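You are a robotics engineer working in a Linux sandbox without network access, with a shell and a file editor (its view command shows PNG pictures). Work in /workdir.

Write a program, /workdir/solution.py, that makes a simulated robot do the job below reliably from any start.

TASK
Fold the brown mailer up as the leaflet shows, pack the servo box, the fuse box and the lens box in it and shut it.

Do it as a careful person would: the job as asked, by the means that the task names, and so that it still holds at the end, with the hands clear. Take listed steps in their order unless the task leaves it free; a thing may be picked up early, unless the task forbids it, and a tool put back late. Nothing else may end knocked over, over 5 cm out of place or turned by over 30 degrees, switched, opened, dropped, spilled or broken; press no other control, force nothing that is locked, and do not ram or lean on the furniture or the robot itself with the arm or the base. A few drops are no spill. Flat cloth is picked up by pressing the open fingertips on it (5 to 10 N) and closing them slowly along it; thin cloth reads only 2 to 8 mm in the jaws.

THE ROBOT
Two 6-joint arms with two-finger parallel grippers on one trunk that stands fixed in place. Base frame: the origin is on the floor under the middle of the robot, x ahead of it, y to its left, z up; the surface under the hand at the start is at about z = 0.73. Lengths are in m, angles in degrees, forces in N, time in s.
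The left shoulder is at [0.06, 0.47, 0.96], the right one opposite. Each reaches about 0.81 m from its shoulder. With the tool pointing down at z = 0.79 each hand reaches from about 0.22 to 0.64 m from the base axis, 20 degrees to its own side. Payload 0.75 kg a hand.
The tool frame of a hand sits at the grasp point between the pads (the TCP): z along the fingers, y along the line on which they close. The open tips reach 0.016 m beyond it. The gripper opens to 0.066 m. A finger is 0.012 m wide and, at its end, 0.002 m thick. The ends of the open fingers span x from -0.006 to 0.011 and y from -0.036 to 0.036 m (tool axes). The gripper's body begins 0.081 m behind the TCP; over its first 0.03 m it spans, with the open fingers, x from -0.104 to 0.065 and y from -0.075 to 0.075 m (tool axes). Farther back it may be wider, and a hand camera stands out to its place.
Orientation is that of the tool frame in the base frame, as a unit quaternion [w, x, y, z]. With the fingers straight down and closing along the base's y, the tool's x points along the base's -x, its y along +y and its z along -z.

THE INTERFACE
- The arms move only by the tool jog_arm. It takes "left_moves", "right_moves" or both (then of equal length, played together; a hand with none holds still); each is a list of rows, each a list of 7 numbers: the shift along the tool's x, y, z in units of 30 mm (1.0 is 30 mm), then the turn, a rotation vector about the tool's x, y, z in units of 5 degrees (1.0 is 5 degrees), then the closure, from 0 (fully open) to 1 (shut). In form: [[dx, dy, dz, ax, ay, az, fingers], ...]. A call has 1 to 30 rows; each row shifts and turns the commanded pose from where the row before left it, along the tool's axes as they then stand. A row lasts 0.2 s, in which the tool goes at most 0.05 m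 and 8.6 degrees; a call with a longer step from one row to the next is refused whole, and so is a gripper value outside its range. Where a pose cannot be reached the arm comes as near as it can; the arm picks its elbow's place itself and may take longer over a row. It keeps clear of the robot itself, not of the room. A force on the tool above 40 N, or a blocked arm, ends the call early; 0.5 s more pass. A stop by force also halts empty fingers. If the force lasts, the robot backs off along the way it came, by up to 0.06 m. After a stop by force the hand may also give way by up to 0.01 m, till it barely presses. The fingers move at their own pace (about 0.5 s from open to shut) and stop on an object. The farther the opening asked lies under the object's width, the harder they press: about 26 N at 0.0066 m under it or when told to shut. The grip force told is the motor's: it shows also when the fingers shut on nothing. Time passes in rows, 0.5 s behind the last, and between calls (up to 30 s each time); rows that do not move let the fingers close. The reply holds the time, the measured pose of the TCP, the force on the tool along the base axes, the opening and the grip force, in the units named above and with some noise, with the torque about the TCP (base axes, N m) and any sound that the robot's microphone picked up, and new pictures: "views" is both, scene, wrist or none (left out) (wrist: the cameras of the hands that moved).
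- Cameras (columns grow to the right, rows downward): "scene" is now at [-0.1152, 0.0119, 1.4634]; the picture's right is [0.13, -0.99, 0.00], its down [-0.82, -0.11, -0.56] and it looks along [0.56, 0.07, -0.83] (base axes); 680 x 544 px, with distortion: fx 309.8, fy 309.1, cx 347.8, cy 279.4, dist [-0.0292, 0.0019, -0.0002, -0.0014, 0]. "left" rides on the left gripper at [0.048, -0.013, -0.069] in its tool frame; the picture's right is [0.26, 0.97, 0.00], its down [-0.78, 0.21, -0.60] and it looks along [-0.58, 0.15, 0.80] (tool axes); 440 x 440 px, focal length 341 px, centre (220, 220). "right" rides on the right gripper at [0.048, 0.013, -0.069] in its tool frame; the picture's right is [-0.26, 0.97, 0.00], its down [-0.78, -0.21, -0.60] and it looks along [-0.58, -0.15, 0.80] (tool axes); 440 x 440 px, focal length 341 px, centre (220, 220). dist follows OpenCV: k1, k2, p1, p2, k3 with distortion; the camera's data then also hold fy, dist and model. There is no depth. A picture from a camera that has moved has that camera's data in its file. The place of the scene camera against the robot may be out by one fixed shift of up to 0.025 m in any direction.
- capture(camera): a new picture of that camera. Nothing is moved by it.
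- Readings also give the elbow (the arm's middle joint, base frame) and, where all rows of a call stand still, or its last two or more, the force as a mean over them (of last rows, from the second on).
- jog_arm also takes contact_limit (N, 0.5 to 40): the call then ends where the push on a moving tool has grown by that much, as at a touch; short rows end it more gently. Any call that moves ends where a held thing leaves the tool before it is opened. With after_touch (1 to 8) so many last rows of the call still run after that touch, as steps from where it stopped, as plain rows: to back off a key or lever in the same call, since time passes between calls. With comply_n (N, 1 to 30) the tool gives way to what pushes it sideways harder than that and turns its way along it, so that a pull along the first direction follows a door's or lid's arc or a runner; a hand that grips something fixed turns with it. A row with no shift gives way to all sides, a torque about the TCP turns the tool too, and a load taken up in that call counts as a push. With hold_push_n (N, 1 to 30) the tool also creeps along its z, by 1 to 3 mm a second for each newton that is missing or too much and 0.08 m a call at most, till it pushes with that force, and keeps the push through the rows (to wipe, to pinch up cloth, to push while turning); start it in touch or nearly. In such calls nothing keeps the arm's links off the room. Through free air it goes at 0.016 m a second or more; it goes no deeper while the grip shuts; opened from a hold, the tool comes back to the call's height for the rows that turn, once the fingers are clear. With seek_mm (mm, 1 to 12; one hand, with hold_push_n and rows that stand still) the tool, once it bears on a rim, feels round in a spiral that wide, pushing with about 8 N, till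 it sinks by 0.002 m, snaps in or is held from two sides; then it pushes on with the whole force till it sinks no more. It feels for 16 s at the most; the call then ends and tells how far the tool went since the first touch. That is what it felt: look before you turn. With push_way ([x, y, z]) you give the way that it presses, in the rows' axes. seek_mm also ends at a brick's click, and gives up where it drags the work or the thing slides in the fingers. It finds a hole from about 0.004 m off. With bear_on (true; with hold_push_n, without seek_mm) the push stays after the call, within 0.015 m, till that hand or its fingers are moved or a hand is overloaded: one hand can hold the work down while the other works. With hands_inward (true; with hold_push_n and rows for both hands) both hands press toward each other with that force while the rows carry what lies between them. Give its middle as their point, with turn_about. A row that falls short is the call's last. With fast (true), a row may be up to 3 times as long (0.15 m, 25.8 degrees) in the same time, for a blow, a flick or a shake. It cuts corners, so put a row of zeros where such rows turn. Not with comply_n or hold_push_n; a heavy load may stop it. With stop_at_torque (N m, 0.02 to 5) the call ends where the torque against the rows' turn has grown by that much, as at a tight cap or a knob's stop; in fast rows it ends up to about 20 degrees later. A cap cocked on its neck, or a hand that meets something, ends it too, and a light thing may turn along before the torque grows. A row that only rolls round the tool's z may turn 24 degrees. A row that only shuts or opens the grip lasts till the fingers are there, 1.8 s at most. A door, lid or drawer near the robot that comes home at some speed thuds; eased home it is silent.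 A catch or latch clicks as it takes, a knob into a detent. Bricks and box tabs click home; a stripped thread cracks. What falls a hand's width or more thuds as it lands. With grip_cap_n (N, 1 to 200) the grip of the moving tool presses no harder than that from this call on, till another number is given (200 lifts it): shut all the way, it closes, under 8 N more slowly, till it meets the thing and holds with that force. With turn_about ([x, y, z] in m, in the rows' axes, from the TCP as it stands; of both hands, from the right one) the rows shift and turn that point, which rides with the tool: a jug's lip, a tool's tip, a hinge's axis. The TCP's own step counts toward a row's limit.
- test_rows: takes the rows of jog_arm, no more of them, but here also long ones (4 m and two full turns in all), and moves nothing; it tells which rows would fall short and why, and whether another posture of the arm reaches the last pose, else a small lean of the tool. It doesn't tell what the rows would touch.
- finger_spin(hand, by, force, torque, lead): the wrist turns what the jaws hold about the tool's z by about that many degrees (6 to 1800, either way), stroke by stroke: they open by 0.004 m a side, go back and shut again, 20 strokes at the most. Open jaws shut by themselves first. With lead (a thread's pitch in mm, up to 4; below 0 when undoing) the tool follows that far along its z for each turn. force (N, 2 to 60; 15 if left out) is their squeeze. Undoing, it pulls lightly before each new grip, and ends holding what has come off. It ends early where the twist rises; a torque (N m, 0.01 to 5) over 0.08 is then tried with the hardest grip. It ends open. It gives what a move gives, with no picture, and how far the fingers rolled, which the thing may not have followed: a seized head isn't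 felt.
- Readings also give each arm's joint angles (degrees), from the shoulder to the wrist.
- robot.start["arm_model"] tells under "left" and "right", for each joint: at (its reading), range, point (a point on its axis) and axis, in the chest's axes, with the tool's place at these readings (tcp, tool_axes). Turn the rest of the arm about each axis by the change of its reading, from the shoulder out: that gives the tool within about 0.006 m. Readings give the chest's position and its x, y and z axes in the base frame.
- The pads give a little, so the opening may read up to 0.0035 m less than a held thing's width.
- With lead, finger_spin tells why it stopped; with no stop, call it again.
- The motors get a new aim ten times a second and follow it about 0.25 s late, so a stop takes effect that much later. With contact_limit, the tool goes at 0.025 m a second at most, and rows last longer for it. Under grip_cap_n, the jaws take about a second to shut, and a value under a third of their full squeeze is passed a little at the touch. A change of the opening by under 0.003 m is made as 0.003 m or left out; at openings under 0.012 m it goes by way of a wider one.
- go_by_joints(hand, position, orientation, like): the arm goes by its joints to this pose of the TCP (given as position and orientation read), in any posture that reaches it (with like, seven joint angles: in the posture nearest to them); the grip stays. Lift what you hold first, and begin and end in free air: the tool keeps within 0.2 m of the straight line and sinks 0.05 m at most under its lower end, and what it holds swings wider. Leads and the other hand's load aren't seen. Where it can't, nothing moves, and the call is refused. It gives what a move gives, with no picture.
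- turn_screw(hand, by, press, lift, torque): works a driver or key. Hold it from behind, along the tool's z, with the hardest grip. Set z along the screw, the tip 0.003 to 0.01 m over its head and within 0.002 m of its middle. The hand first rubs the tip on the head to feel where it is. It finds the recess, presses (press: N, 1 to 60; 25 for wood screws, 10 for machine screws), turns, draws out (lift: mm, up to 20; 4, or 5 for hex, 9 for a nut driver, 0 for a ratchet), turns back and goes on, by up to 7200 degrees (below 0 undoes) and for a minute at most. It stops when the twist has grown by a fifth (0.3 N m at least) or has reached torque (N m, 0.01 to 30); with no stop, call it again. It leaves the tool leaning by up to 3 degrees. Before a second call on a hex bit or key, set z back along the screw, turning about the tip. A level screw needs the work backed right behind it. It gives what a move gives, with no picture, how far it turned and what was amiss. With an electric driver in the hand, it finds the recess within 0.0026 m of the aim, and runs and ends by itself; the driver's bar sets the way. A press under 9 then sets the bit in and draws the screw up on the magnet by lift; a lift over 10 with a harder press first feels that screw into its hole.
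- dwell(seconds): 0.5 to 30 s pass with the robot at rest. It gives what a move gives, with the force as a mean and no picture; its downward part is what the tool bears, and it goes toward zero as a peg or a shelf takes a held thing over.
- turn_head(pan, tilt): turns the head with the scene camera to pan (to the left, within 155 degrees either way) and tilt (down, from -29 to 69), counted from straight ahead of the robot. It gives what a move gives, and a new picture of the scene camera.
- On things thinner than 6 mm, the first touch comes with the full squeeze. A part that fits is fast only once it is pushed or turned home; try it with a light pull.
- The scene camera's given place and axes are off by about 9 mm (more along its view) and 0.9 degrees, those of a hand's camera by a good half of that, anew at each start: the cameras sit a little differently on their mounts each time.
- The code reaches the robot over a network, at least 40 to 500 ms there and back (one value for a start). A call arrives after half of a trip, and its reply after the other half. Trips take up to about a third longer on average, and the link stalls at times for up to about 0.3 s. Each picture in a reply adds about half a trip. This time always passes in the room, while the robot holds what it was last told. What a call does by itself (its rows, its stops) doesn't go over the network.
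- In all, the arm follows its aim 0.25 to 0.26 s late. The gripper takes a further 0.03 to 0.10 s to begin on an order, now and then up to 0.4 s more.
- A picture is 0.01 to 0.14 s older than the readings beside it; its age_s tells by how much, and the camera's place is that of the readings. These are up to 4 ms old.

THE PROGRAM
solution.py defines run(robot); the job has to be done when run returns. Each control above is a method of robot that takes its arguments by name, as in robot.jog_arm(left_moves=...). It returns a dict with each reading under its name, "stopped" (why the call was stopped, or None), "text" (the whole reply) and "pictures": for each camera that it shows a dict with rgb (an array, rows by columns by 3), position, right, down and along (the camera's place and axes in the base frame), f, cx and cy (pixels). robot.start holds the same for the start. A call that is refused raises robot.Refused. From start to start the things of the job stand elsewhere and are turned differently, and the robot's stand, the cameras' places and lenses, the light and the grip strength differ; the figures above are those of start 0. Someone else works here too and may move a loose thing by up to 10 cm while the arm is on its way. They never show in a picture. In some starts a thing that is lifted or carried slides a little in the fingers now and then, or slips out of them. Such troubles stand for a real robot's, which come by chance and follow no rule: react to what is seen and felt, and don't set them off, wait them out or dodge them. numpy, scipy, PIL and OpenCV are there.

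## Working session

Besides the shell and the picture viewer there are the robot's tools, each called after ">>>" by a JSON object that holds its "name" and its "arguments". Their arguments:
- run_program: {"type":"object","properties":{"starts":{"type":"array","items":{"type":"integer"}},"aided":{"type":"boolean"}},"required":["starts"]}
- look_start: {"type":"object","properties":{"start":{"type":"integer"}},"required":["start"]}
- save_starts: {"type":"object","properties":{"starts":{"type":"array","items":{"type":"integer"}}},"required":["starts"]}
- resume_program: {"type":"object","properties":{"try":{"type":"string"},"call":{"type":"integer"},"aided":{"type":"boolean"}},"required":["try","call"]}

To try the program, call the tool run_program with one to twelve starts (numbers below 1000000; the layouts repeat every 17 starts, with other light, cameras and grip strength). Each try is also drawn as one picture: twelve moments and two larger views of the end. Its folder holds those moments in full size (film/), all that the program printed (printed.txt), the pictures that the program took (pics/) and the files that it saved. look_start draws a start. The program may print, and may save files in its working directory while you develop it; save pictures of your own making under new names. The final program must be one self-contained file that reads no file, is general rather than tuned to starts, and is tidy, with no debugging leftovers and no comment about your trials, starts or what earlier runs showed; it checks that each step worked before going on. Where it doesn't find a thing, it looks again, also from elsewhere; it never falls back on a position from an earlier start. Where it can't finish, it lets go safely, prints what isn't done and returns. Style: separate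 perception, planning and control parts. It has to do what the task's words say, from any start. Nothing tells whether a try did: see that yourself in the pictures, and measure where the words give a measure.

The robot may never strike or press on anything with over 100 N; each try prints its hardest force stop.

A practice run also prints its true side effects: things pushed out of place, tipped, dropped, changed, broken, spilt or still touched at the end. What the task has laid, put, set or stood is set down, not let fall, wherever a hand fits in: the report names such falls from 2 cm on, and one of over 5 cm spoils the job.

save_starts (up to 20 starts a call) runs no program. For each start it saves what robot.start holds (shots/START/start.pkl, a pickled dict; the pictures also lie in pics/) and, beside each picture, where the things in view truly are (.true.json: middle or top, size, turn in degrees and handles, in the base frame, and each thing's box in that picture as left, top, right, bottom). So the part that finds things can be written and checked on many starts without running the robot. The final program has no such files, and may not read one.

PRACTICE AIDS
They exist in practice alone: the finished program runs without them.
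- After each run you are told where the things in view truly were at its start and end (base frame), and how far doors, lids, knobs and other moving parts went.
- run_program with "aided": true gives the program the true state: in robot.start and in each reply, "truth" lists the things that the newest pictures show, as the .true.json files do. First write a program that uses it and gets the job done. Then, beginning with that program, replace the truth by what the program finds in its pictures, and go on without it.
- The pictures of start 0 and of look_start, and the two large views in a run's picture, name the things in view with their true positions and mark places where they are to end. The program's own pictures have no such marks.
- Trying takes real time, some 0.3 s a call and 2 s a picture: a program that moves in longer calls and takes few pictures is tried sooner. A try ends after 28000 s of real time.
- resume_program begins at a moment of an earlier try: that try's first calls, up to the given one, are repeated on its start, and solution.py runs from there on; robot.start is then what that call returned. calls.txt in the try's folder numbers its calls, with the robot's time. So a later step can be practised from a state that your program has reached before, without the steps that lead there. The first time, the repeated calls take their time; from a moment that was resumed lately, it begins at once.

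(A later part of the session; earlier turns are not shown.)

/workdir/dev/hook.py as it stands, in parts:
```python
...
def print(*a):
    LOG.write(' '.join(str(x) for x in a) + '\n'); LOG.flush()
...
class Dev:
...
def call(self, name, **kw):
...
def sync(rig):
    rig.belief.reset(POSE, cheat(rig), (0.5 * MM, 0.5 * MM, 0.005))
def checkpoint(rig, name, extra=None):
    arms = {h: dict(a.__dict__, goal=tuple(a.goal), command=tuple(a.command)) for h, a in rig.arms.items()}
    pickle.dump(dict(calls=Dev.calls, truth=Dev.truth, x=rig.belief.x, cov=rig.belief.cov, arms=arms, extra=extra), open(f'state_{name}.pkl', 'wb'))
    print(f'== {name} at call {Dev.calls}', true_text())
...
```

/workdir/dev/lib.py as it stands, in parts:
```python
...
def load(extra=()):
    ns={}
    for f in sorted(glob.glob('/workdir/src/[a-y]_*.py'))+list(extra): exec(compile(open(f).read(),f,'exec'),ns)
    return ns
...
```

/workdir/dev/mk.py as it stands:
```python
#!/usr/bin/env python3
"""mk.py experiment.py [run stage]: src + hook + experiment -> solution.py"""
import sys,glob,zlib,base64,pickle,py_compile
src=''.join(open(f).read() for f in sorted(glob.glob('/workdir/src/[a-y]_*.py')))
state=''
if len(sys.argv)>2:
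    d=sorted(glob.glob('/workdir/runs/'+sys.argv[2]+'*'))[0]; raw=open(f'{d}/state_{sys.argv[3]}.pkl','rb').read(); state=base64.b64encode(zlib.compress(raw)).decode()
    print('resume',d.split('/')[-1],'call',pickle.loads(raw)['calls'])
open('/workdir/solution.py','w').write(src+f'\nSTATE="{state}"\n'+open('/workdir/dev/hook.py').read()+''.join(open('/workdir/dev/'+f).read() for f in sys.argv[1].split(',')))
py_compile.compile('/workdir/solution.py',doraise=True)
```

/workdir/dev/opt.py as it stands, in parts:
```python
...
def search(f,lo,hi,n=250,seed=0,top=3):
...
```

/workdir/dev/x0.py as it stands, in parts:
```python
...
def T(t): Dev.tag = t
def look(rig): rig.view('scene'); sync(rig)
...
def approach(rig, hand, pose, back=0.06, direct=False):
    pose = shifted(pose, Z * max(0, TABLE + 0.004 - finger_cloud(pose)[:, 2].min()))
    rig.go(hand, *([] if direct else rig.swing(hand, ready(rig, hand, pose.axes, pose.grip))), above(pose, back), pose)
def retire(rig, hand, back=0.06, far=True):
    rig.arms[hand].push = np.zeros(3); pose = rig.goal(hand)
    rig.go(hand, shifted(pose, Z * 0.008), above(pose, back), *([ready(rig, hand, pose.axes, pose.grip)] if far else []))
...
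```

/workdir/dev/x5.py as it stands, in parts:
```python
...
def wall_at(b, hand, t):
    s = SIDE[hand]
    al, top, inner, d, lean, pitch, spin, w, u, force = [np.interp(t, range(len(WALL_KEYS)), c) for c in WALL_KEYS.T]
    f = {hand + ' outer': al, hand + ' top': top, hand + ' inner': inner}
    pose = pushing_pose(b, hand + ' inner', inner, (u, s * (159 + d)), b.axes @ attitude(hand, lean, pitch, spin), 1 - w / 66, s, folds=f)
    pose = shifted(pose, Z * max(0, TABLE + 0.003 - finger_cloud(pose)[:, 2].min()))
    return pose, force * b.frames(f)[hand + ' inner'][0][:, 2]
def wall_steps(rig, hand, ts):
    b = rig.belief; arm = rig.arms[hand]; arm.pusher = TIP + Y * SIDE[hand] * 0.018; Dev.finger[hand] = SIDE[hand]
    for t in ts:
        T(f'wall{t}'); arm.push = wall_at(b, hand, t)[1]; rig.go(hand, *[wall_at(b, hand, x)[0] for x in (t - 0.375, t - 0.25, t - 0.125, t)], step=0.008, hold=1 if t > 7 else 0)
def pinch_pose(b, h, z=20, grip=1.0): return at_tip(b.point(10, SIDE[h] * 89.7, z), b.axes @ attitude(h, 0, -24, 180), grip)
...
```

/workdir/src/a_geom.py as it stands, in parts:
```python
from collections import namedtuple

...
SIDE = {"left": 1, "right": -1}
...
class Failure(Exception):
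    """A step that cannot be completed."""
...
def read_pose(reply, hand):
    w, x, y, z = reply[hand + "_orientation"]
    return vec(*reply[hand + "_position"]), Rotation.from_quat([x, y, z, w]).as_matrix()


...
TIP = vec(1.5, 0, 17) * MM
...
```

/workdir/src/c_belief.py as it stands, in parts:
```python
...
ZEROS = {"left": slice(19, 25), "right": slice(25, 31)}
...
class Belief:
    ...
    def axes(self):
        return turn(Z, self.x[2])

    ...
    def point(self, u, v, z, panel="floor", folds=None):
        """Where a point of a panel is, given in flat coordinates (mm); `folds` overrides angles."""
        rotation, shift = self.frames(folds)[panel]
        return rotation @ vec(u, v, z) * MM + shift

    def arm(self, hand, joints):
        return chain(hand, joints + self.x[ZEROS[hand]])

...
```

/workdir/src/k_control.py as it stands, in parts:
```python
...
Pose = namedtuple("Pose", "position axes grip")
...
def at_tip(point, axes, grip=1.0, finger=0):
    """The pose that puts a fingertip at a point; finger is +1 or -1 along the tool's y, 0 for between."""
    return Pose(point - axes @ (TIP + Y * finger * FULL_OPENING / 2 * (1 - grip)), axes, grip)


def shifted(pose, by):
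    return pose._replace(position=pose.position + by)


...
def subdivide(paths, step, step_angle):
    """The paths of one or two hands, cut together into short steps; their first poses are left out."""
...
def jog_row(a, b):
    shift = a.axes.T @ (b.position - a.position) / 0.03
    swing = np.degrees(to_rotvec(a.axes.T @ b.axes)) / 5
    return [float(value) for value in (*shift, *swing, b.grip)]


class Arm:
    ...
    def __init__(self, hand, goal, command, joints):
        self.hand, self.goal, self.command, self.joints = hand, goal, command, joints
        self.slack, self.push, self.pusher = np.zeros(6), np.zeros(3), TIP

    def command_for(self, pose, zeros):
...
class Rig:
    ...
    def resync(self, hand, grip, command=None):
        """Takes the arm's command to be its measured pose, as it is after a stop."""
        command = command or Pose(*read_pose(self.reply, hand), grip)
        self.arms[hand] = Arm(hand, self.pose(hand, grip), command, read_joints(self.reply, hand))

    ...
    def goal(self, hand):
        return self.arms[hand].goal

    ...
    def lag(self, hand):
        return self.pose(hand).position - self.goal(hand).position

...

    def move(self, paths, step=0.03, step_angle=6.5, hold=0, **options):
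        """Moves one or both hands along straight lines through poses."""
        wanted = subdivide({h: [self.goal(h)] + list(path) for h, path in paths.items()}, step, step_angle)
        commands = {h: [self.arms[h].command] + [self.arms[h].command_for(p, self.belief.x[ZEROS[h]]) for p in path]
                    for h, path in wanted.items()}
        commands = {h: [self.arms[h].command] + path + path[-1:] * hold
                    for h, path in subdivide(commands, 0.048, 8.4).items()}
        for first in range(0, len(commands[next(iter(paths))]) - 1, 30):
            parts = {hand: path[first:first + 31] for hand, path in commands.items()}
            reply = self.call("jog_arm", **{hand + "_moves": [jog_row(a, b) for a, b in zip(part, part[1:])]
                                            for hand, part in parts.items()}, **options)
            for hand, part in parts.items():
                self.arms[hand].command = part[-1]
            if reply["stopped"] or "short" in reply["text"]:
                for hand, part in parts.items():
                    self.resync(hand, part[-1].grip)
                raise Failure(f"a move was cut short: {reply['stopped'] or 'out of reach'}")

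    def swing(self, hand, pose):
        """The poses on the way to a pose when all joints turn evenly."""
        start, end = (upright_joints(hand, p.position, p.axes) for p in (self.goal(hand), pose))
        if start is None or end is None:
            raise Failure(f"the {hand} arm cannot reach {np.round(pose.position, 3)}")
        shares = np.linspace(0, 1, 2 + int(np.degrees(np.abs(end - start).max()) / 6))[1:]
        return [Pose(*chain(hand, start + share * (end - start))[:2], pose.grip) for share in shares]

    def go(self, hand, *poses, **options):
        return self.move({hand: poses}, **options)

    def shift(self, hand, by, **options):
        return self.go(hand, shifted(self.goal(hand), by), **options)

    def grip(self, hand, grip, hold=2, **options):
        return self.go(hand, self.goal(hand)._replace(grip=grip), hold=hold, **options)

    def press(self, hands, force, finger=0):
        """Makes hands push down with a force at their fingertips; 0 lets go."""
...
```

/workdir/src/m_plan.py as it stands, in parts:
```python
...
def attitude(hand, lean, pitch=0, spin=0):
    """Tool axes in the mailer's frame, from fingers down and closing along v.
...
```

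>>> {"name": "resume_program", "arguments": {"try": "060_start4", "call": 228, "aided": true}}

```text
start 4: the program ran to its end; ended at 610 s after 63 calls; force stops 0; side effects: mailer right side is still touched; mailer right inner is still touched; mailer left inner is still touched; picture: runs/065_start4/film.png
truly, at the start (base frame, m): brown mailer middle [0.306, 0.06, 0.731], turned -89.0 degrees; servo box middle [0.438, -0.231, 0.739], turned -18.0 degrees; brown mailer inside top [0.31, 0.06, 0.733], turned -89.0 degrees; fuse box middle [0.296, 0.344, 0.739], turned -11.0 degrees; lens box middle [0.403, 0.298, 0.739], turned 87.0 degrees; brown mailer right outer wall middle [0.307, -0.063, 0.731], turned to -0.0 degrees (shut 90.0, open 0.0); brown mailer right wall top middle [0.307, -0.096, 0.731], turned to 0.0 degrees (shut 90.0, open 0.0); brown mailer right back ear middle [0.392, -0.054, 0.731], turned to 0.0 degrees (shut 90.0, open 0.0); brown mailer right inner wall middle [0.308, -0.129, 0.731], turned to 0.0 degrees (shut 90.0, open 0.0); brown mailer left back ear middle [0.39, 0.175, 0.731], turned to 0.0 degrees (shut 90.0, open 0.0); brown mailer right front ear middle [0.222, -0.056, 0.731], turned to -0.0 degrees (shut 90.0, open 0.0); brown mailer left inner wall middle [0.304, 0.248, 0.731], turned to 0.0 degrees (shut 90.0, open 0.0); brown mailer left wall top middle [0.305, 0.215, 0.731], turned to 0.0 degrees (shut 90.0, open 0.0); brown mailer right lid wing middle [0.478, -0.043, 0.731], turned to 0.0 degrees (shut 90.0, open 0.0); brown mailer back wall middle [0.392, 0.06, 0.731], turned to -0.0 degrees (shut 90.0, open 0.0); brown mailer left outer wall middle [0.305, 0.183, 0.731], turned to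 -0.0 degrees (shut 90.0, open 0.0)
truly, at the end (base frame, m): brown mailer middle [0.386, 0.027, 0.731], turned -79.0 degrees; brown mailer inside top [0.39, 0.027, 0.733], turned -79.0 degrees; fuse box middle [0.296, 0.344, 0.739], turned -11.0 degrees; lens box middle [0.403, 0.298, 0.739], turned 87.0 degrees; brown mailer right wall top middle [0.404, -0.062, 0.79], turned to 92.7 degrees (shut 90.0, open 0.0); brown mailer right outer wall middle [0.404, -0.065, 0.761], turned to 89.7 degrees (shut 90.0, open 0.0); brown mailer right inner wall middle [0.403, -0.059, 0.761], turned to 87.8 degrees (shut 90.0, open 0.0); brown mailer left inner wall middle [0.366, 0.126, 0.796], turned to 48.0 degrees (shut 90.0, open 0.0); brown mailer right back ear middle [0.435, -0.056, 0.76], turned to 89.5 degrees (shut 90.0, open 0.0); brown mailer left front ear middle [0.338, 0.109, 0.759], turned to 89.2 degrees (shut 90.0, open 0.0); brown mailer left outer wall middle [0.364, 0.136, 0.755], turned to 50.9 degrees (shut 90.0, open 0.0); brown mailer left back ear middle [0.399, 0.122, 0.76], turned to 86.4 degrees (shut 90.0, open 0.0); brown mailer left lid wing middle [0.423, 0.14, 0.846], turned to -1.4 degrees (shut 90.0, open 0.0); brown mailer right lid wing middle [0.462, -0.064, 0.846], turned to 4.8 degrees (shut 90.0, open 0.0); brown mailer back wall middle [0.442, 0.038, 0.761], turned to 89.7 degrees (shut 90.0, open 0.0); brown mailer front wall middle [0.331, 0.015, 0.761], turned to 90.5 degrees (shut 90.0, open 0.0)
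truly, parts that move: brown mailer right outer wall turns from 90 (shut) to 0 (open) degrees: -0 at the start, -0 to 90.3 on the way, 89.7 at the end; brown mailer right wall top turns from 90 (shut) to 0 (open) degrees: 0 at the start, 0 to 98.1 on the way, 92.7 at the end; brown mailer right back ear turns from 90 (shut) to 0 (open) degrees: 0 at the start, 0 to 89.8 on the way, 89.5 at the end; brown mailer right inner wall turns from 90 (shut) to 0 (open) degrees: 0 at the start, 0 to 109.9 on the way, 87.8 at the end; brown mailer left back ear turns from 90 (shut) to 0 (open) degrees: 0 at the start, 0 to 116.8 on the way, 86.4 at the end; brown mailer right front ear turns from 90 (shut) to 0 (open) degrees: -0 at the start, -0 to -0 on the way, -0 at the end; brown mailer left inner wall turns from 90 (shut) to 0 (open) degrees: 0 at the start, 0 to 84.8 on the way, 48 at the end; brown mailer left wall top turns from 90 (shut) to 0 (open) degrees: 0 at the start, -0.2 to 97.9 on the way, 57 at the end
```

```bash
cd /workdir && bash dev/L 0 999 190 | sed -E 's/ (lfe|lbe|rfe|rbe)=(89|90|94)//g'
```

```text
/workdir/runs/065_start4
#229 pinch r:9,-83,21 e-2,6,1 F-5,-7,5 w19.6/26 M391,23,10 f=89 b=88 lfe=106 lbe=114 lw=-1 ro=90 rt=84 ri=81
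#230 pinch r:11,-85,22 e0,4,2 F-4,-6,6 w8.4/20 M391,26,11 f=91 b=90 l=-2 lfe=110 lbe=117 lw=-3 ro=90 rt=70 ri=110
#231 press14 r:11,-85,22 e0,4,2 F6,6,17 w8.4/20 M391,27,11 f=91 b=90 l=-2 lfe=109 lbe=117 lw=-4 ro=90 rt=72 ri=109
#232 press28 r:11,-85,21 e0,4,1 F7,8,26 w8.4/20 M391,26,11 f=91 b=90 l=-2 lfe=109 lbe=116 lw=-3 ro=90 rt=80 ri=100 heard: click, click
#233 press28 r:11,-86,21 e0,4,1 F3,3,-3 w8.4/20 M391,26,11 f=91 b=90 l=-2 lfe=109 lbe=117 lw=-4 ro=90 rt=80 ri=100
#234 open r:12,-85,22 e1,4,1 F4,3,-4 w19.6/0 M391,26,11 f=91 b=90 l=-2 lfe=110 lbe=117 lw=-4 ro=90 rt=81 ri=99
#235 open r:-14,-90,73 e0,0,-2 F5,6,-4 w19.6/0 M391,26,11 f=91 b=90 l=-2 lfe=110 lbe=117 lw=-3 ro=90 rt=81 ri=99
#236 open r:1,-88,74 e1,0,-2 F-5,-6,2 w0.0/26 M391,26,11 f=91 b=90 l=-2 lfe=110 lbe=117 lw=-3 ro=90 rt=81 ri=99
#237 open r:0,-88,65 e2,-0,1 F-0,-2,6 w0.0/26 M391,26,11 f=91 b=90 l=-2 lfe=110 lbe=117 lw=-3 ro=90 rt=81 ri=99
#238 seat r:1,-89,64 e2,-1,0 F4,2,16 w0.0/26 M391,26,11 f=91 b=90 l=-2 lfe=110 lbe=116 lw=-3 ro=90 rt=81 ri=98
#239 seat r:-0,-89,64 e1,-1,-0 F6,4,26 w0.0/26 M390,26,11 f=91 b=90 l=-2 lfe=109 lbe=116 lw=-3 ro=90 rt=88 ri=92
#240 seat M390,26,11 f=91 b=90 l=-2 lfe=109 lbe=116 lw=-3 ro=90 rt=92 ri=88
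#241 seat r:1,-88,65 e2,-0,1 F2,1,-4 w0.0/25 M390,26,11 f=91 b=90 l=-2 lfe=110 lbe=116 lw=-3 ro=90 rt=92 ri=87
#242 seat r:-1,-88,75 e0,-1,-1 F0,-1,-5 w0.0/25 M390,26,11 f=91 b=90 l=-2 lfe=110 lbe=116 lw=-3 ro=90 rt=92 ri=87
#243 clamp r:10,-91,73 e1,-1,-2 F-5,-7,1 w26.0/0 M390,26,11 f=91 b=90 l=-2 lfe=110 lbe=116 lw=-3 ro=90 rt=92 ri=87
#244 clamp r:11,-90,34 e1,-1,-1 F2,0,3 w26.0/0 M390,26,11 f=91 b=90 l=-2 lfe=110 lbe=116 lw=-3 ro=90 rt=92 ri=87
#245 clamp r:10,-90,32 e1,-1,-3 F-1,-4,3 w8.4/33 M390,25,11 f=91 b=90 l=-2 lfe=109 lbe=116 lw=-3 ro=90 rt=92 ri=88
#246 clamp r:10,-90,32 e1,-1,-3 F1,1,5 w8.4/33 M390,25,11 f=91 b=90 l=-2 lfe=109 lbe=116 lw=-3 ro=90 rt=92 ri=88
#247 clamp r:10,-90,32 e1,-1,-3 F3,2,9 w8.4/33 M390,25,11 f=91 b=90 l=-2 lfe=109 lbe=116 lw=-3 ro=90 rt=92 ri=88
== R at call 247 M390,25,11 f=91 b=90 l=-2 lfe=109 lbe=116 lw=-3 ro=90 rt=92 ri=88
   near l:lw=0
#248 off l:7,60,62 e0,-1,0 F3,-3,-6 w17.0/0 M390,25,11 f=91 b=90 l=-2 lw=-2 ro=90 rt=92 ri=88
   near l:lw=1
#249 off l:-6,216,179 e0,-1,0 F5,-2,-2 w17.0/0 M390,25,11 f=91 b=90 l=-2 lw=-2 li=24 ro=90 rt=92 ri=88
#250 off M390,25,11 f=91 b=90 l=-2 lw=-2 li=24 ro=90 rt=92 ri=88 scene
== R2 at call 250 M390,25,11 f=91 b=90 l=-2 lw=-2 li=24 ro=90 rt=92 ri=88
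#251 wall l:19,233,8 e-1,-1,0 F-3,1,4 w40.0/0 M390,25,11 f=91 b=90 l=-2 li=24 ro=90 rt=92 ri=88
#252 wall l:19,213,7 e-1,-1,-1 F-3,2,4 w40.0/0 M390,25,11 f=91 b=90 l=-2 li=24 ro=90 rt=92 ri=88
#253 wall0.5 l:19,208,15 e-0,-2,0 F0,0,-6 w40.0/0 M390,25,11 f=91 b=90 l=-2 li=27 ro=90 rt=92 ri=88
#254 wall1.0 l:19,202,26 e-1,-2,1 F-1,1,-4 w40.0/0 M390,25,11 f=91 b=90 l=-2 lo=2 lt=2 li=35 ro=90 rt=92 ri=88
#255 wall1.5 l:19,196,16 e-0,-2,1 F-3,3,4 w40.0/0 M390,25,11 f=91 b=90 lo=1 lt=3 li=36 ro=90 rt=92 ri=88
#256 wall2.0 l:19,191,8 e-1,-2,1 F-4,4,4 w40.0/0 M390,25,11 f=91 b=90 lo=2 lt=3 li=37 ro=90 rt=92 ri=88
#257 wall2.5 l:18,182,25 e-1,-3,1 F-1,1,-5 w40.0/0 M390,25,11 f=91 b=90 lo=8 lt=4 li=40 ro=90 rt=92 ri=88
#258 wall3.0 l:17,172,42 e-2,-3,1 F-1,3,-5 w40.0/0 M390,25,11,t1 f=91 b=90 lo=13 lt=6 li=45 ro=90 rt=92 ri=88
#259 wall3.5 l:15,159,64 e-1,-3,1 F1,2,-4 w39.8/0 M390,25,733,11,t1 f=90 b=90 lw=-2 lo=25 lt=8 li=51 ro=90 rt=93 ri=88
#260 wall4.0 l:9,140,81 e-2,-4,2 F-1,2,-3 w36.8/0 M390,25,11,t1 f=90 b=90 lw=-1 lo=40 lt=8 li=51 ro=90 rt=93 ri=88
#261 wall4.5 l:9,107,95 e-0,-2,0 F-3,5,2 w36.8/0 M389,25,11 f=91 b=90 lw=-1 lo=61 lt=8 li=51 ro=90 rt=93 ri=88
#262 wall5.0 l:5,70,97 e-0,-2,0 F-2,6,2 w33.8/0 M389,25,11 f=91 b=90 lw=-1 lo=82 lt=8 li=50 ro=90 rt=93 ri=88
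#263 wall5.5 l:5,95,92 e0,-4,4 F4,-5,-1 w33.8/0 M389,25,11 f=91 b=90 lw=-1 lo=70 lt=7 li=51 ro=90 rt=93 ri=88
#264 wall6.0 l:8,122,75 e2,-1,3 F4,-5,-2 w33.8/0 M389,25,11 f=91 b=90 lw=-1 lo=62 lt=4 li=39 ro=90 rt=93 ri=88
#265 wall6.5 l:5,102,77 e-1,-3,1 F-2,6,2 w33.8/0 M389,25,11 f=91 b=90 lw=-1 lo=79 lt=4 li=37 ro=90 rt=93 ri=88
#266 wall7.0 l:5,87,77 e-2,-2,0 F-3,7,4 w33.6/0 M389,25,11 f=91 b=90 lw=-1 lo=90 lt=5 li=37 ro=90 rt=93 ri=88
#267 wall7.5 l:5,83,74 e-2,-2,-1 F-5,9,5 w33.4/0 M389,25,11 f=91 b=90 lw=-1 lo=90 lt=13 li=53 ro=90 rt=93 ri=88
#268 wall8.0 l:5,80,70 e-2,-0,-2 F-4,7,8 w33.6/0 M389,25,11 f=91 b=90 lbe=91 lw=-1 lo=90 lt=29 li=62 ro=90 rt=93 ri=88
#269 wall8.5 l:6,79,67 e-3,1,-1 F-2,6,10 w33.8/0 M389,25,11 f=91 b=90 lbe=91 lw=-1 lo=90 lt=40 li=62 ro=90 rt=93 ri=88
#270 wall9.0 l:6,81,60 e-3,5,-3 F-3,4,6 w34.0/0 M389,25,11 f=91 b=90 lw=-1 lo=85 lt=73 li=56 ro=90 rt=93 ri=88
#271 wall9.5 l:7,81,59 e-2,4,-1 F-4,4,7 w34.0/0 M389,25,11 f=91 b=90 lw=-1 lo=85 lt=73 li=56 ro=90 rt=93 ri=88
#272 wall10.0 l:8,79,58 e-1,3,1 F-4,4,9 w34.0/0 M389,25,11 f=91 b=90 lfe=92 lw=-1 lo=86 lt=76 li=57 ro=90 rt=93 ri=88
#273 wall10.0 M389,25,11 f=91 b=90 lw=-1 lo=86 lt=77 li=57 ro=90 rt=93 ri=88
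#274 wall10.5 l:10,74,50 e1,3,1 F-1,3,5 w34.0/1 M389,25,11 f=91 b=90 lw=-1 lo=87 lt=80 li=63 ro=90 rt=93 ri=88
#275 wall11.0 l:10,72,40 e1,3,0 F-2,4,6 w34.0/0 M389,25,11 f=91 b=90 lw=-1 lo=89 lt=91 li=61 ro=90 rt=93 ri=88
#276 wall11.5 l:10,71,32 e2,1,1 F-2,1,4 w31.2/1 M389,25,11 f=91 b=90 lw=-1 lo=89 lt=98 li=59 ro=90 rt=93 ri=88
#277 wall12.0 l:10,71,27 e2,-2,4 F1,-4,6 w28.8/1 M389,25,11 f=91 b=90 lw=-1 lo=89 lt=98 li=62 ro=90 rt=93 ri=88
== L1 at call 277 M389,25,11 f=91 b=90 lw=-1 lo=89 lt=98 li=62 ro=90 rt=93 ri=88
#278 pinch l:9,85,26 e0,-5,6 F-2,0,12 w20.4/30 M388,27,11 f=91 b=90 lw=-1 lo=90 lt=90 li=72 ro=90 rt=93 ri=88
#279 pinch l:9,85,26 e0,-5,6 F-1,0,11 w20.0/29 M388,27,11 f=91 b=90 lw=-1 lo=90 lt=89 li=74 ro=90 rt=93 ri=88
#280 press14 l:9,85,26 e0,-4,6 F1,-0,24 w19.2/26 M388,27,11 f=91 b=90 lw=-1 lo=90 lt=85 li=78 ro=90 rt=93 ri=88
#281 press28 l:9,86,26 e0,-4,6 F2,-0,37 w18.8/25 M388,26,11 f=91 b=90 lw=-1 lo=90 lt=86 li=78 ro=90 rt=93 ri=88
#282 press28 l:9,86,27 e0,-4,7 F-2,1,1 w18.4/24 M388,26,11 f=91 b=90 lw=-1 lo=90 lt=83 li=82 ro=90 rt=93 ri=88
#283 open l:10,86,27 e0,-3,7 F-2,4,-1 w18.2/3 M388,26,11 f=91 b=90 lw=-1 lo=89 lt=82 li=85 ro=90 rt=93 ri=88
#284 open l:-16,90,76 e-2,0,1 F3,-6,-4 w20.4/0 M386,27,733,12,t1 f=90 b=90 lw=-1 lo=59 lt=57 li=49 ro=90 rt=93 ri=88
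#285 open l:-1,89,76 e-1,1,0 F-4,6,2 w0.0/23 M386,27,11 f=91 b=90 lw=-1 lo=51 lt=57 li=48 ro=90 rt=93 ri=88
#286 open l:0,86,65 e-1,-1,1 F-4,5,3 w0.0/23 M386,27,11 f=91 b=90 lw=-1 lo=51 lt=64 li=54 ro=90 rt=93 ri=88
#287 seat l:1,85,64 e-0,-1,0 F3,-4,14 w0.0/23 M386,27,11 f=91 b=90 lw=-1 lo=51 lt=65 li=54 ro=90 rt=93 ri=88
#288 seat l:1,85,64 e0,-1,-0 F4,-4,32 w0.0/23 M386,27,11 f=91 b=90 lw=-1 lo=52 lt=57 li=63 ro=90 rt=93 ri=88
#289 seat M386,27,11 f=91 b=90 lw=-1 lo=52 lt=57 li=63 ro=90 rt=93 ri=88
#290 seat l:2,86,66 e1,-0,2 F-0,-0,-4 w0.0/24 M386,27,11 f=91 b=90 lbe=86 lw=-1 lo=51 lt=60 li=59 ro=90 rt=93 ri=88
#291 seat l:1,87,76 e-0,1,0 F1,-0,-4 w0.0/24 M386,27,11 f=91 b=90 lbe=86 lw=-1 lo=51 lt=57 li=48 ro=90 rt=93 ri=88
== L2 at call 291 M386,27,11 f=91 b=90 lbe=86 lw=-1 lo=51 lt=57 li=48 ro=90 rt=93 ri=88
```

```bash
cd /workdir && cat > dev/x6.py <<'E'
WALL_KEYS = np.array([  # outer, top, inner, reach, lean, pitch, spin, width, u, force
    (0, 0, 20, 52, 44, 0, 90, 40, 20, 0), (0, 3, 38, 49, 44, 0, 90, 40, 20, 1), (0, 3, 38, 26, 44, 0, 90, 40, 20, 1),
    (16, 9, 42, 25, 46, 0, 90, 40, 20, 2), (45, 10, 44, 28, 34, -8, 125, 37, 12, 2), (88, 8, 44, 31, 14, -22, 175, 34, 8, 2),
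    (90, 10, 80, 33, 4, -24, 180, 44, 8, 2), (90, 12, 115, 36, 0, -24, 180, 44, 8, 2), (90, 25, 130, 42, 0, -24, 180, 36, 8, 2)], float)
def main(rig, extra):
    h = 'left'; b = rig.belief; arm = rig.arms[h]
    Dev.finger[h] = 1; first = wall_at(b, h, 0)[0]
    T('wall'); approach(rig, h, shifted(first, b.axes @ Y * 0.02)); rig.go(h, first, step=0.008)
    wall_steps(rig, h, np.arange(0.5, 8.01, 0.5)); checkpoint(rig, 'L1'); sync(rig); Dev.finger[h] = 0
    arm.push = np.zeros(3); arm.pusher = TIP; T('pinch'); rig.go(h, pinch_pose(b, h, grip=0.7), hold=2); rig.go(h, pinch_pose(b, h), hold=6, grip_cap_n=200)
    for f in (14, 28):
        T(f'press{f}'); arm.push = -Z * f; rig.go(h, rig.goal(h), hold=3)
    for k in range(4): rig.call('dwell', seconds=2)
    checkpoint(rig, 'L2')
E
python3 dev/mk.py x0.py,x5.py,x6.py 065 R2
```

```text
resume 065_start4 call 250
```

>>> {"name": "resume_program", "arguments": {"try": "065_start4", "call": 250, "aided": true}}

```text
start 4: the program ran to its end; ended at 575 s after 19 calls; force stops 0; side effects: mailer right side is still touched; mailer right inner is still touched; mailer left side is still touched; mailer left inner is still touched; picture: runs/066_start4/film.png
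truly, at the start (base frame, m): brown mailer middle [0.306, 0.06, 0.731], turned -89.0 degrees; servo box middle [0.438, -0.231, 0.739], turned -18.0 degrees; brown mailer inside top [0.31, 0.06, 0.733], turned -89.0 degrees; fuse box middle [0.296, 0.344, 0.739], turned -11.0 degrees; lens box middle [0.403, 0.298, 0.739], turned 87.0 degrees; brown mailer right outer wall middle [0.307, -0.063, 0.731], turned to -0.0 degrees (shut 90.0, open 0.0); brown mailer right wall top middle [0.307, -0.096, 0.731], turned to 0.0 degrees (shut 90.0, open 0.0); brown mailer right back ear middle [0.392, -0.054, 0.731], turned to 0.0 degrees (shut 90.0, open 0.0); brown mailer right inner wall middle [0.308, -0.129, 0.731], turned to 0.0 degrees (shut 90.0, open 0.0); brown mailer left back ear middle [0.39, 0.175, 0.731], turned to 0.0 degrees (shut 90.0, open 0.0); brown mailer right front ear middle [0.222, -0.056, 0.731], turned to -0.0 degrees (shut 90.0, open 0.0); brown mailer left inner wall middle [0.304, 0.248, 0.731], turned to 0.0 degrees (shut 90.0, open 0.0); brown mailer left wall top middle [0.305, 0.215, 0.731], turned to 0.0 degrees (shut 90.0, open 0.0); brown mailer right lid wing middle [0.478, -0.043, 0.731], turned to 0.0 degrees (shut 90.0, open 0.0); brown mailer back wall middle [0.392, 0.06, 0.731], turned to -0.0 degrees (shut 90.0, open 0.0); brown mailer left outer wall middle [0.305, 0.183, 0.731], turned to -0.0 degrees (shut 90.0, open 0.0)
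truly, at the end (base frame, m): brown mailer middle [0.388, 0.027, 0.732], turned -80.0 degrees; brown mailer inside top [0.392, 0.028, 0.733], turned -80.0 degrees; fuse box middle [0.296, 0.344, 0.739], turned -11.0 degrees; lens box middle [0.403, 0.298, 0.739], turned 87.0 degrees; brown mailer right wall top middle [0.404, -0.061, 0.79], turned to 92.7 degrees (shut 90.0, open 0.0); brown mailer right outer wall middle [0.405, -0.065, 0.761], turned to 89.9 degrees (shut 90.0, open 0.0); brown mailer right inner wall middle [0.403, -0.058, 0.761], turned to 87.8 degrees (shut 90.0, open 0.0); brown mailer left back ear middle [0.403, 0.121, 0.76], turned to 90.0 degrees (shut 90.0, open 0.0); brown mailer right back ear middle [0.435, -0.056, 0.76], turned to 89.5 degrees (shut 90.0, open 0.0); brown mailer left front ear middle [0.341, 0.11, 0.759], turned to 90.0 degrees (shut 90.0, open 0.0); brown mailer right lid wing middle [0.462, -0.065, 0.847], turned to 4.8 degrees (shut 90.0, open 0.0); brown mailer left lid wing middle [0.427, 0.139, 0.846], turned to -1.4 degrees (shut 90.0, open 0.0); brown mailer back wall middle [0.444, 0.037, 0.761], turned to 89.7 degrees (shut 90.0, open 0.0); brown mailer front wall middle [0.333, 0.017, 0.761], turned to 90.6 degrees (shut 90.0, open 0.0); brown mailer lid middle [0.445, 0.037, 0.846], turned to -1.3 degrees (shut 90.0, open 0.0); brown mailer tuck flap middle [0.447, 0.038, 0.926], turned to 0.2 degrees (shut 90.0, open 0.0)
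truly, parts that move: brown mailer right outer wall turns from 90 (shut) to 0 (open) degrees: -0 at the start, -0 to 90.4 on the way, 89.9 at the end; brown mailer right wall top turns from 90 (shut) to 0 (open) degrees: 0 at the start, 0 to 98.1 on the way, 92.7 at the end; brown mailer right back ear turns from 90 (shut) to 0 (open) degrees: 0 at the start, 0 to 89.9 on the way, 89.5 at the end; brown mailer right inner wall turns from 90 (shut) to 0 (open) degrees: 0 at the start, 0 to 109.9 on the way, 87.8 at the end; brown mailer left back ear turns from 90 (shut) to 0 (open) degrees: 0 at the start, 0 to 116.8 on the way, 90 at the end; brown mailer right front ear turns from 90 (shut) to 0 (open) degrees: -0 at the start, -0 to -0 on the way, -0 at the end; brown mailer left inner wall turns from 90 (shut) to 0 (open) degrees: 0 at the start, 0 to 139.9 on the way, 132.5 at the end; brown mailer left wall top turns from 90 (shut) to 0 (open) degrees: 0 at the start, -0.2 to 28.7 on the way, 28.7 at the end
FAILED
```

```bash
cd /workdir && bash dev/L 0 999 190 | sed -E 's/ (lfe|lbe|rfe|rbe)=(89|90|94)//g; s/ ro=.. rt=.. ri=..//'
```

```text
/workdir/runs/066_start4
#251 wall l:18,233,8 e-1,-1,-0 F-3,2,4 w40.0/0 M390,25,11 f=91 b=90 l=-2 li=24
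#252 wall l:19,212,7 e-1,-2,-0 F-4,1,4 w40.0/0 M390,25,11 f=91 b=90 l=-2 li=24
#253 wall0.5 l:20,208,15 e0,-2,0 F1,0,-6 w40.0/0 M390,25,11 f=91 b=90 l=-2 li=27
#254 wall1.0 l:19,203,25 e-0,-1,1 F-2,2,-6 w40.0/0 M390,25,11 f=91 b=90 l=-2 lo=2 lt=2 li=34
#255 wall1.5 l:20,198,16 e-0,0,2 F-6,7,8 w40.0/0 M390,25,11 f=91 b=90 lt=1 li=37
#256 wall2.0 l:20,191,8 e-0,-2,0 F-5,4,4 w40.0/0 M390,24,11 f=91 b=90 lo=2 lt=3 li=36
#257 wall2.5 l:19,180,26 e-1,-3,1 F-0,2,-4 w40.0/0 M390,24,11 f=91 b=90 lo=8 lt=5 li=41
#258 wall3.0 l:18,170,41 e-2,-2,0 F-1,3,-6 w40.0/0 M390,24,11 f=91 b=90 lo=14 lt=6 li=45
#259 wall3.5 l:14,156,62 e-2,-3,1 F-0,2,-4 w39.8/0 M390,24,11 f=90 b=90 lw=-2 lo=28 lt=8 li=49
#260 wall4.0 l:9,137,78 e-2,-3,0 F0,2,-3 w36.8/0 M390,24,11 f=91 b=90 lw=-1 lo=44 lt=8 li=49
#261 wall4.5 l:10,105,90 e0,-2,-0 F-3,6,2 w36.8/0 M390,24,11 f=91 b=90 lw=-1 lo=64 lt=8 li=51
#262 wall5.0 l:8,72,91 e1,-1,0 F-3,6,2 w33.8/0 M390,24,11 f=91 b=90 lw=-1 lo=84 lt=8 li=51
#263 wall5.5 l:8,62,83 e0,-2,1 F-2,6,3 w40.0/1 M390,24,11 f=91 b=90 lw=-1 lo=88 lt=10 li=60
#264 wall6.0 l:8,58,72 e1,-1,1 F-4,5,3 w44.2/1 M390,24,11 f=91 b=89 l=-2 lw=-1 lo=89 lt=12 li=77
#265 wall6.5 l:9,59,60 e0,1,-0 F-4,6,4 w44.0/0 M390,24,11 f=91 b=90 lw=-1 lo=90 lt=12 li=98
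#266 wall7.0 l:9,62,48 e1,1,-0 F-3,5,4 w44.0/0 M390,24,11 f=91 b=90 lw=-1 lo=88 lt=11 li=119
#267 wall7.5 l:10,64,38 e1,1,-0 F0,-2,4 w41.4/1 M390,24,11 f=91 b=90 lw=-1 lo=88 lt=10 li=132
#268 wall8.0 l:10,69,32 e2,-1,2 F2,-6,5 w36.0/1 M389,24,11 f=91 b=90 lw=-1 lo=90 lt=13 li=140
== L1 at call 268 M389,24,11 f=91 b=90 lw=-1 lo=90 lt=13 li=140
#269 pinch l:11,86,26 e1,-4,6 F-0,1,0 w20.4/3 M388,27,10 f=91 b=90 lw=-1 lo=90 lt=29 li=132 stopped in row 3 (left hand): the held thing left the tool;
Traceback (most recent call last):
  File "solution.py", line 798, in run
    try: main(rig, extra)
         ~~~~^^^^^^^^^^^^
  File "solution.py", line 1070, in main
    arm.push = np.zeros(3); arm.pusher = TIP; T('pinch'); rig.go(h, pinch_pose(b, h, grip=0.7), hold=2); rig.go(h, pinch_pose(b, h), hold=6, grip_cap_n=200)
                                                          ~~~~~~^^^^^^^^^^^^^^^^^^^^^^^^^^^^^^^^^^^^^^^
  File "solution.py", line 642, in go
    return self.move({hand: poses}, **options)
           ~~~~~~~~~^^^^^^^^^^^^^^^^^^^^^^^^^^
  File "solution.py", line 816, in move
    return _move(self, paths, *a, **kw)
  File "solution.py", line 631, in move
    raise Failure(f"a move was cut short: {reply['stopped'] or 'out of reach'}")
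<run_path>.Failure: a move was cut short: stopped in row 3 (left hand): the held thing left the tool; the commanded pose is now the measured one
```

```bash
cd /workdir && python3 - <<'E'
import re
s=open('src/k_control.py').read()
old=s[s.index("    def move(self, paths"):s.index("    def swing(self")]
new='''    def move(self, paths, step=0.03, step_angle=6.5, hold=0, **options):
        """Moves one or both hands along straight lines through poses."""
        wanted = subdivide({h: [self.goal(h)] + list(path) for h, path in paths.items()}, step, step_angle)
        commands = {h: [self.arms[h].command_for(p, self.belief.x[ZEROS[h]]) for p in path]
                    for h, path in wanted.items()}
        commands = {h: path + path[-1:] * hold for h, path in commands.items()}
        while any(commands.values()):
            commands = subdivide({h: [self.arms[h].command] + path for h, path in commands.items()}, 0.048, 8.4)
            played = self.play({h: path[:30] for h, path in commands.items()}, options)
            commands = {h: path[played:] for h, path in commands.items()}

    def play(self, commands, options):
        """Sends one call's worth of commands and tells how many of them were carried out."""
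        rows = {h + "_moves": [jog_row(a, b) for a, b in zip([self.arms[h].command] + path, path)]
                for h, path in commands.items()}
        reply = self.call("jog_arm", **rows, **options)
        stop = reply["stopped"] or ("out of reach" if "out of reach" in reply["text"] else "")
        if not stop:
            for hand, path in commands.items():
                self.arms[hand].command = path[-1]
            return len(path)
        row = re.search(r"stopped in row (\\d+)", reply["text"])
        played = int(row.group(1)) - 1 if row else 0
        if "left the tool" in stop and not any(self.arms[hand].carrying for hand in commands):
            for hand, path in commands.items():
                self.arms[hand].command = Pose(*read_pose(reply, hand), path[played].grip)
            return played
        for hand, path in commands.items():
            self.resync(hand, path[played if row else -1].grip)
        raise Failure(f"a move was cut short ({stop})")

'''
s=s.replace(old,new).replace("self.slack, self.push, self.pusher = np.zeros(6), np.zeros(3), TIP","self.slack, self.push, self.pusher = np.zeros(6), np.zeros(3), TIP\n        self.carrying = False")
open('src/k_control.py','w').write(s)
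s=open('src/a_geom.py').read().replace("from collections import namedtuple","import re\nfrom collections import namedtuple",1); open('src/a_geom.py','w').write(s)
import pickle,glob
L=pickle.load(open(glob.glob('runs/066*/log.pkl')[0],'rb')); print(repr(L[-1]['reply']['stopped']))
L=pickle.load(open(glob.glob('runs/062*/log.pkl')[0],'rb')); print(repr(L[-1]['reply']['stopped']), [l for l in L[-1]['reply']['text'].split('\n') if 'reach' in l])
E
cat > dev/x7.py <<'E'
def main(rig, extra):
    h = 'left'; b = rig.belief; arm = rig.arms[h]; sync(rig); Dev.finger[h] = 0
    arm.push = np.zeros(3); arm.pusher = TIP; T('pinch'); rig.go(h, pinch_pose(b, h, grip=0.7), hold=2); rig.go(h, pinch_pose(b, h), hold=6, grip_cap_n=200)
    for f in (14, 28):
        T(f'press{f}'); arm.push = -Z * f; rig.go(h, rig.goal(h), hold=3)
    for k in range(4): rig.call('dwell', seconds=2)
    checkpoint(rig, 'L2')
E
python3 dev/mk.py x0.py,x5.py,x7.py 066 L1
```

```text
'stopped in row 3 (left hand): the held thing left the tool; the commanded pose is now the measured one'
None ['right hand out of reach, approached as far as the arm can: row 10 (row 10: joint 6 at its end (1 is at the shoulder); short by 0.005 m and 6.0 degrees)']
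resume 066_start4 call 268
```

>>> {"name": "resume_program", "arguments": {"try": "066_start4", "call": 268, "aided": true}}

```text
start 4: the program ran to its end; ended at 592 s after 9 calls; force stops 0; side effects: mailer right side is still touched; mailer right inner is still touched; mailer left side is still touched; mailer left inner is still touched; picture: runs/067_start4/film.png
truly, at the start (base frame, m): brown mailer middle [0.306, 0.06, 0.731], turned -89.0 degrees; servo box middle [0.438, -0.231, 0.739], turned -18.0 degrees; brown mailer inside top [0.31, 0.06, 0.733], turned -89.0 degrees; fuse box middle [0.296, 0.344, 0.739], turned -11.0 degrees; lens box middle [0.403, 0.298, 0.739], turned 87.0 degrees; brown mailer right outer wall middle [0.307, -0.063, 0.731], turned to -0.0 degrees (shut 90.0, open 0.0); brown mailer right wall top middle [0.307, -0.096, 0.731], turned to 0.0 degrees (shut 90.0, open 0.0); brown mailer right back ear middle [0.392, -0.054, 0.731], turned to 0.0 degrees (shut 90.0, open 0.0); brown mailer right inner wall middle [0.308, -0.129, 0.731], turned to 0.0 degrees (shut 90.0, open 0.0); brown mailer left back ear middle [0.39, 0.175, 0.731], turned to 0.0 degrees (shut 90.0, open 0.0); brown mailer right front ear middle [0.222, -0.056, 0.731], turned to -0.0 degrees (shut 90.0, open 0.0); brown mailer left inner wall middle [0.304, 0.248, 0.731], turned to 0.0 degrees (shut 90.0, open 0.0); brown mailer left wall top middle [0.305, 0.215, 0.731], turned to 0.0 degrees (shut 90.0, open 0.0); brown mailer right lid wing middle [0.478, -0.043, 0.731], turned to 0.0 degrees (shut 90.0, open 0.0); brown mailer back wall middle [0.392, 0.06, 0.731], turned to -0.0 degrees (shut 90.0, open 0.0); brown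 mailer left outer wall middle [0.305, 0.183, 0.731], turned to -0.0 degrees (shut 90.0, open 0.0)
truly, at the end (base frame, m): brown mailer middle [0.391, 0.023, 0.732], turned -80.0 degrees; servo box middle [0.539, -0.201, 0.739], turned -20.0 degrees; brown mailer inside top [0.394, 0.024, 0.733], turned -80.0 degrees; fuse box middle [0.296, 0.344, 0.739], turned -11.0 degrees; lens box middle [0.403, 0.298, 0.739], turned 87.0 degrees; brown mailer right wall top middle [0.407, -0.065, 0.791], turned to 92.5 degrees (shut 90.0, open 0.0); brown mailer right outer wall middle [0.407, -0.069, 0.762], turned to 90.0 degrees (shut 90.0, open 0.0); brown mailer right inner wall middle [0.406, -0.062, 0.762], turned to 88.0 degrees (shut 90.0, open 0.0); brown mailer left back ear middle [0.405, 0.117, 0.76], turned to 89.9 degrees (shut 90.0, open 0.0); brown mailer right back ear middle [0.438, -0.06, 0.76], turned to 89.6 degrees (shut 90.0, open 0.0); brown mailer right front ear middle [0.376, -0.071, 0.76], turned to 89.6 degrees (shut 90.0, open 0.0); brown mailer right lid wing middle [0.465, -0.068, 0.847], turned to 4.8 degrees (shut 90.0, open 0.0); brown mailer left lid wing middle [0.429, 0.136, 0.846], turned to -1.4 degrees (shut 90.0, open 0.0); brown mailer back wall middle [0.446, 0.033, 0.761], turned to 89.8 degrees (shut 90.0, open 0.0); brown mailer front wall middle [0.335, 0.013, 0.761], turned to 90.7 degrees (shut 90.0, open 0.0); brown mailer lid middle [0.448, 0.034, 0.846], turned to -1.3 degrees (shut 90.0, open 0.0)
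truly, parts that move: brown mailer right outer wall turns from 90 (shut) to 0 (open) degrees: -0 at the start, -0 to 90.4 on the way, 90 at the end; brown mailer right wall top turns from 90 (shut) to 0 (open) degrees: 0 at the start, 0 to 92.6 on the way, 92.5 at the end; brown mailer right back ear turns from 90 (shut) to 0 (open) degrees: 0 at the start, 0 to 89.9 on the way, 89.6 at the end; brown mailer right inner wall turns from 90 (shut) to 0 (open) degrees: 0 at the start, 0 to 88.3 on the way, 88 at the end; brown mailer left back ear turns from 90 (shut) to 0 (open) degrees: 0 at the start, 0 to 90.1 on the way, 89.9 at the end; brown mailer right front ear turns from 90 (shut) to 0 (open) degrees: -0 at the start, -0 to 89.9 on the way, 89.6 at the end; brown mailer left inner wall turns from 90 (shut) to 0 (open) degrees: 0 at the start, 0 to 139.9 on the way, 119.2 at the end; brown mailer left wall top turns from 90 (shut) to 0 (open) degrees: 0 at the start, -0.2 to 60.3 on the way, 60.3 at the end
```

```bash
cd /workdir && bash dev/L 0 999 190 | sed -E 's/ (lfe|lbe|rfe|rbe)=(89|90|94)//g; s/ ro=.. rt=.. ri=..//'
```

```text
/workdir/runs/067_start4
#269 pinch l:12,87,25 e2,-3,4 F0,0,2 w28.8/2 M388,27,10 f=91 b=90 lo=90 lt=30 li=129 stopped in row 3 (left hand): the held thing left the tool;
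#270 pinch l:11,85,25 e2,-4,4 F0,0,1 w18.8/8 M388,26,10 f=91 b=89 lo=90 lt=32 li=132
#271 pinch l:13,86,24 e4,-2,4 F0,3,1 w8.2/33 M391,23,10 f=91 b=90 lo=91 lt=55 li=124
#272 press14 l:13,87,24 e4,-2,4 F7,-4,12 w8.0/32 M391,23,10 f=91 b=90 lo=90 lt=58 li=122
#273 press28 l:13,87,24 e3,-2,4 F7,-1,25 w8.0/32 M391,23,10 f=91 b=90 lo=90 lt=59 li=120
#274 press28 M391,23,10 f=91 b=90 lo=90 lt=60 li=120
#275 press28 M391,23,10 f=91 b=90 lo=90 lt=60 li=120
#276 press28 M391,23,10 f=91 b=90 lo=90 lt=60 li=119
#277 press28 M391,23,10 f=91 b=90 lo=90 lt=60 li=119
== L2 at call 277 M391,23,10 f=91 b=90 lo=90 lt=60 li=119
```

```bash
cd /workdir && cat > dev/x6.py <<'E'
WALL_KEYS = np.array([  # outer, top, inner, reach, lean, pitch, spin, width, u, force
    (0, 0, 20, 52, 44, 0, 90, 40, 20, 0), (0, 3, 36, 49, 44, 0, 90, 40, 20, 1), (0, 3, 36, 24, 44, 0, 90, 40, 20, 1),
    (16, 8, 36, 23, 48, 0, 90, 40, 20, 2), (45, 8, 40, 27, 34, -8, 125, 37, 12, 2), (90, 8, 42, 32, 16, -22, 175, 34, 8, 2),
    (68, 2, 30, 6, 18, -22, 175, 34, 8, 0), (90, 6, 34, 6, 14, -24, 180, 34, 8, 3),
    (91, 40, 40, 6, 8, -24, 180, 34, 8, 9), (91, 68, 40, 7, 3, -24, 180, 34, 8, 7), (91, 88, 42, 9, 0, -24, 180, 34, 8, 4),
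    (90, 94, 48, 27, 0, -24, 180, 38, 8, 2), (90, 96, 60, 52, 0, -24, 180, 38, 8, 1)], float)
def lock(rig, h):
    b = rig.belief; arm = rig.arms[h]; Dev.finger[h] = SIDE[h]; s = SIDE[h]
    def pinch(w, grip=None):
        p = at_tip(b.point(8, s * (94.5 - w / 2), 12), b.axes @ attitude(h, 0, -24, 180), 1 - w / 66)
        return p if grip is None else p._replace(grip=grip)
    arm.push = Z * 2; arm.pusher = TIP; T('pinch'); rig.go(h, pinch(28), step=0.003); rig.go(h, pinch(20, 1.0), hold=2); rig.go(h, pinch(9.4, 1.0), step=0.003, hold=3)
    for f in (14, 28):
        T(f'press{f}'); arm.push = -Z * f; rig.go(h, rig.goal(h), hold=3)
    arm.push = -Z * 8; rig.go(h, rig.goal(h))
    T('open'); rig.grip(h, 0.7); arm.push = np.zeros(3); rig.shift(h, -rig.goal(h).axes[:, 2] * 0.07); sync(rig); Dev.finger[h] = 0
    def top(z, u=0): return at_tip(b.point(u, SIDE[h] * 87.5, z), b.axes @ attitude(h, 0, -24, 180), 1.0)
    rig.go(h, top(76), hold=2); rig.go(h, shifted(top(64), -rig.lag(h) * (1, 1, 0)), step=0.004)
    T('seat'); rig.press([h], 28); rig.call('dwell', seconds=1); rig.press([h], 0); rig.shift(h, Z * 0.012)
def main(rig, extra):
    h = 'left'; b = rig.belief; arm = rig.arms[h]
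    Dev.finger[h] = 1; first = wall_at(b, h, 0)[0]
    T('wall'); approach(rig, h, shifted(first, b.axes @ Y * 0.02)); rig.go(h, first, step=0.008)
    wall_steps(rig, h, np.arange(0.5, 12.01, 0.5)); checkpoint(rig, 'L1'); lock(rig, h)
    retire(rig, h); rig.press(['right'], 0); rig.grip('right', 0.6); retire(rig, 'right', 0.07); rig.call('dwell', seconds=5); look(rig); checkpoint(rig, 'L2')
E
python3 dev/mk.py x0.py,x5.py,x6.py 065 R2
```

```text
resume 065_start4 call 250
```

>>> {"name": "resume_program", "arguments": {"try": "065_start4", "call": 250, "aided": true}}

```text
start 4: the program ran to its end; ended at 616 s after 47 calls; force stops 0; side effects: none; picture: runs/068_start4/film.png
truly, at the start (base frame, m): brown mailer middle [0.306, 0.06, 0.731], turned -89.0 degrees; servo box middle [0.438, -0.231, 0.739], turned -18.0 degrees; brown mailer inside top [0.31, 0.06, 0.733], turned -89.0 degrees; fuse box middle [0.296, 0.344, 0.739], turned -11.0 degrees; lens box middle [0.403, 0.298, 0.739], turned 87.0 degrees; brown mailer right outer wall middle [0.307, -0.063, 0.731], turned to -0.0 degrees (shut 90.0, open 0.0); brown mailer right wall top middle [0.307, -0.096, 0.731], turned to 0.0 degrees (shut 90.0, open 0.0); brown mailer right back ear middle [0.392, -0.054, 0.731], turned to 0.0 degrees (shut 90.0, open 0.0); brown mailer right inner wall middle [0.308, -0.129, 0.731], turned to 0.0 degrees (shut 90.0, open 0.0); brown mailer left back ear middle [0.39, 0.175, 0.731], turned to 0.0 degrees (shut 90.0, open 0.0); brown mailer right front ear middle [0.222, -0.056, 0.731], turned to -0.0 degrees (shut 90.0, open 0.0); brown mailer left inner wall middle [0.304, 0.248, 0.731], turned to 0.0 degrees (shut 90.0, open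 0.0); brown mailer left wall top middle [0.305, 0.215, 0.731], turned to 0.0 degrees (shut 90.0, open 0.0); brown mailer right lid wing middle [0.478, -0.043, 0.731], turned to 0.0 degrees (shut 90.0, open 0.0); brown mailer back wall middle [0.392, 0.06, 0.731], turned to -0.0 degrees (shut 90.0, open 0.0); brown mailer left outer wall middle [0.305, 0.183, 0.731], turned to -0.0 degrees (shut 90.0, open 0.0)
truly, at the end (base frame, m): brown mailer middle [0.39, 0.027, 0.732], turned -79.0 degrees; servo box middle [0.539, -0.201, 0.739], turned -20.0 degrees; brown mailer inside top [0.394, 0.028, 0.733], turned -79.0 degrees; fuse box middle [0.296, 0.344, 0.739], turned -11.0 degrees; lens box middle [0.403, 0.298, 0.739], turned 87.0 degrees; brown mailer left lid wing middle [0.428, 0.14, 0.846], turned to -1.4 degrees (shut 90.0, open 0.0); brown mailer right lid wing middle [0.466, -0.064, 0.846], turned to 4.8 degrees (shut 90.0, open 0.0); brown mailer left wall top middle [0.373, 0.115, 0.79], turned to 94.9 degrees (shut 90.0, open 0.0); brown mailer right wall top middle [0.408, -0.062, 0.79], turned to 91.5 degrees (shut 90.0, open 0.0); brown mailer left outer wall middle [0.372, 0.119, 0.761], turned to 89.6 degrees (shut 90.0, open 0.0); brown mailer right outer wall middle [0.409, -0.065, 0.761], turned to 89.5 degrees (shut 90.0, open 0.0); brown mailer left inner wall middle [0.373, 0.112, 0.761], turned to 85.4 degrees (shut 90.0, open 0.0); brown mailer right front ear middle [0.377, -0.068, 0.759], turned to 89.5 degrees (shut 90.0, open 0.0); brown mailer left back ear middle [0.404, 0.121, 0.76], turned to 89.5 degrees (shut 90.0, open 0.0); brown mailer right inner wall middle [0.407, -0.058, 0.761], turned to 87.8 degrees (shut 90.0, open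 0.0); brown mailer right back ear middle [0.439, -0.055, 0.76], turned to 89.5 degrees (shut 90.0, open 0.0)
truly, parts that move: brown mailer right outer wall turns from 90 (shut) to 0 (open) degrees: -0 at the start, -0 to 90.3 on the way, 89.5 at the end; brown mailer right wall top turns from 90 (shut) to 0 (open) degrees: 0 at the start, 0 to 92.8 on the way, 91.5 at the end; brown mailer right back ear turns from 90 (shut) to 0 (open) degrees: 0 at the start, 0 to 89.8 on the way, 89.5 at the end; brown mailer right inner wall turns from 90 (shut) to 0 (open) degrees: 0 at the start, 0 to 88.3 on the way, 87.8 at the end; brown mailer left back ear turns from 90 (shut) to 0 (open) degrees: 0 at the start, 0 to 93.2 on the way, 89.5 at the end; brown mailer right front ear turns from 90 (shut) to 0 (open) degrees: -0 at the start, -0 to 89.8 on the way, 89.5 at the end; brown mailer left inner wall turns from 90 (shut) to 0 (open) degrees: 0 at the start, 0 to 109.8 on the way, 85.4 at the end; brown mailer left wall top turns from 90 (shut) to 0 (open) degrees: 0 at the start, -0.2 to 98 on the way, 94.9 at the end
```

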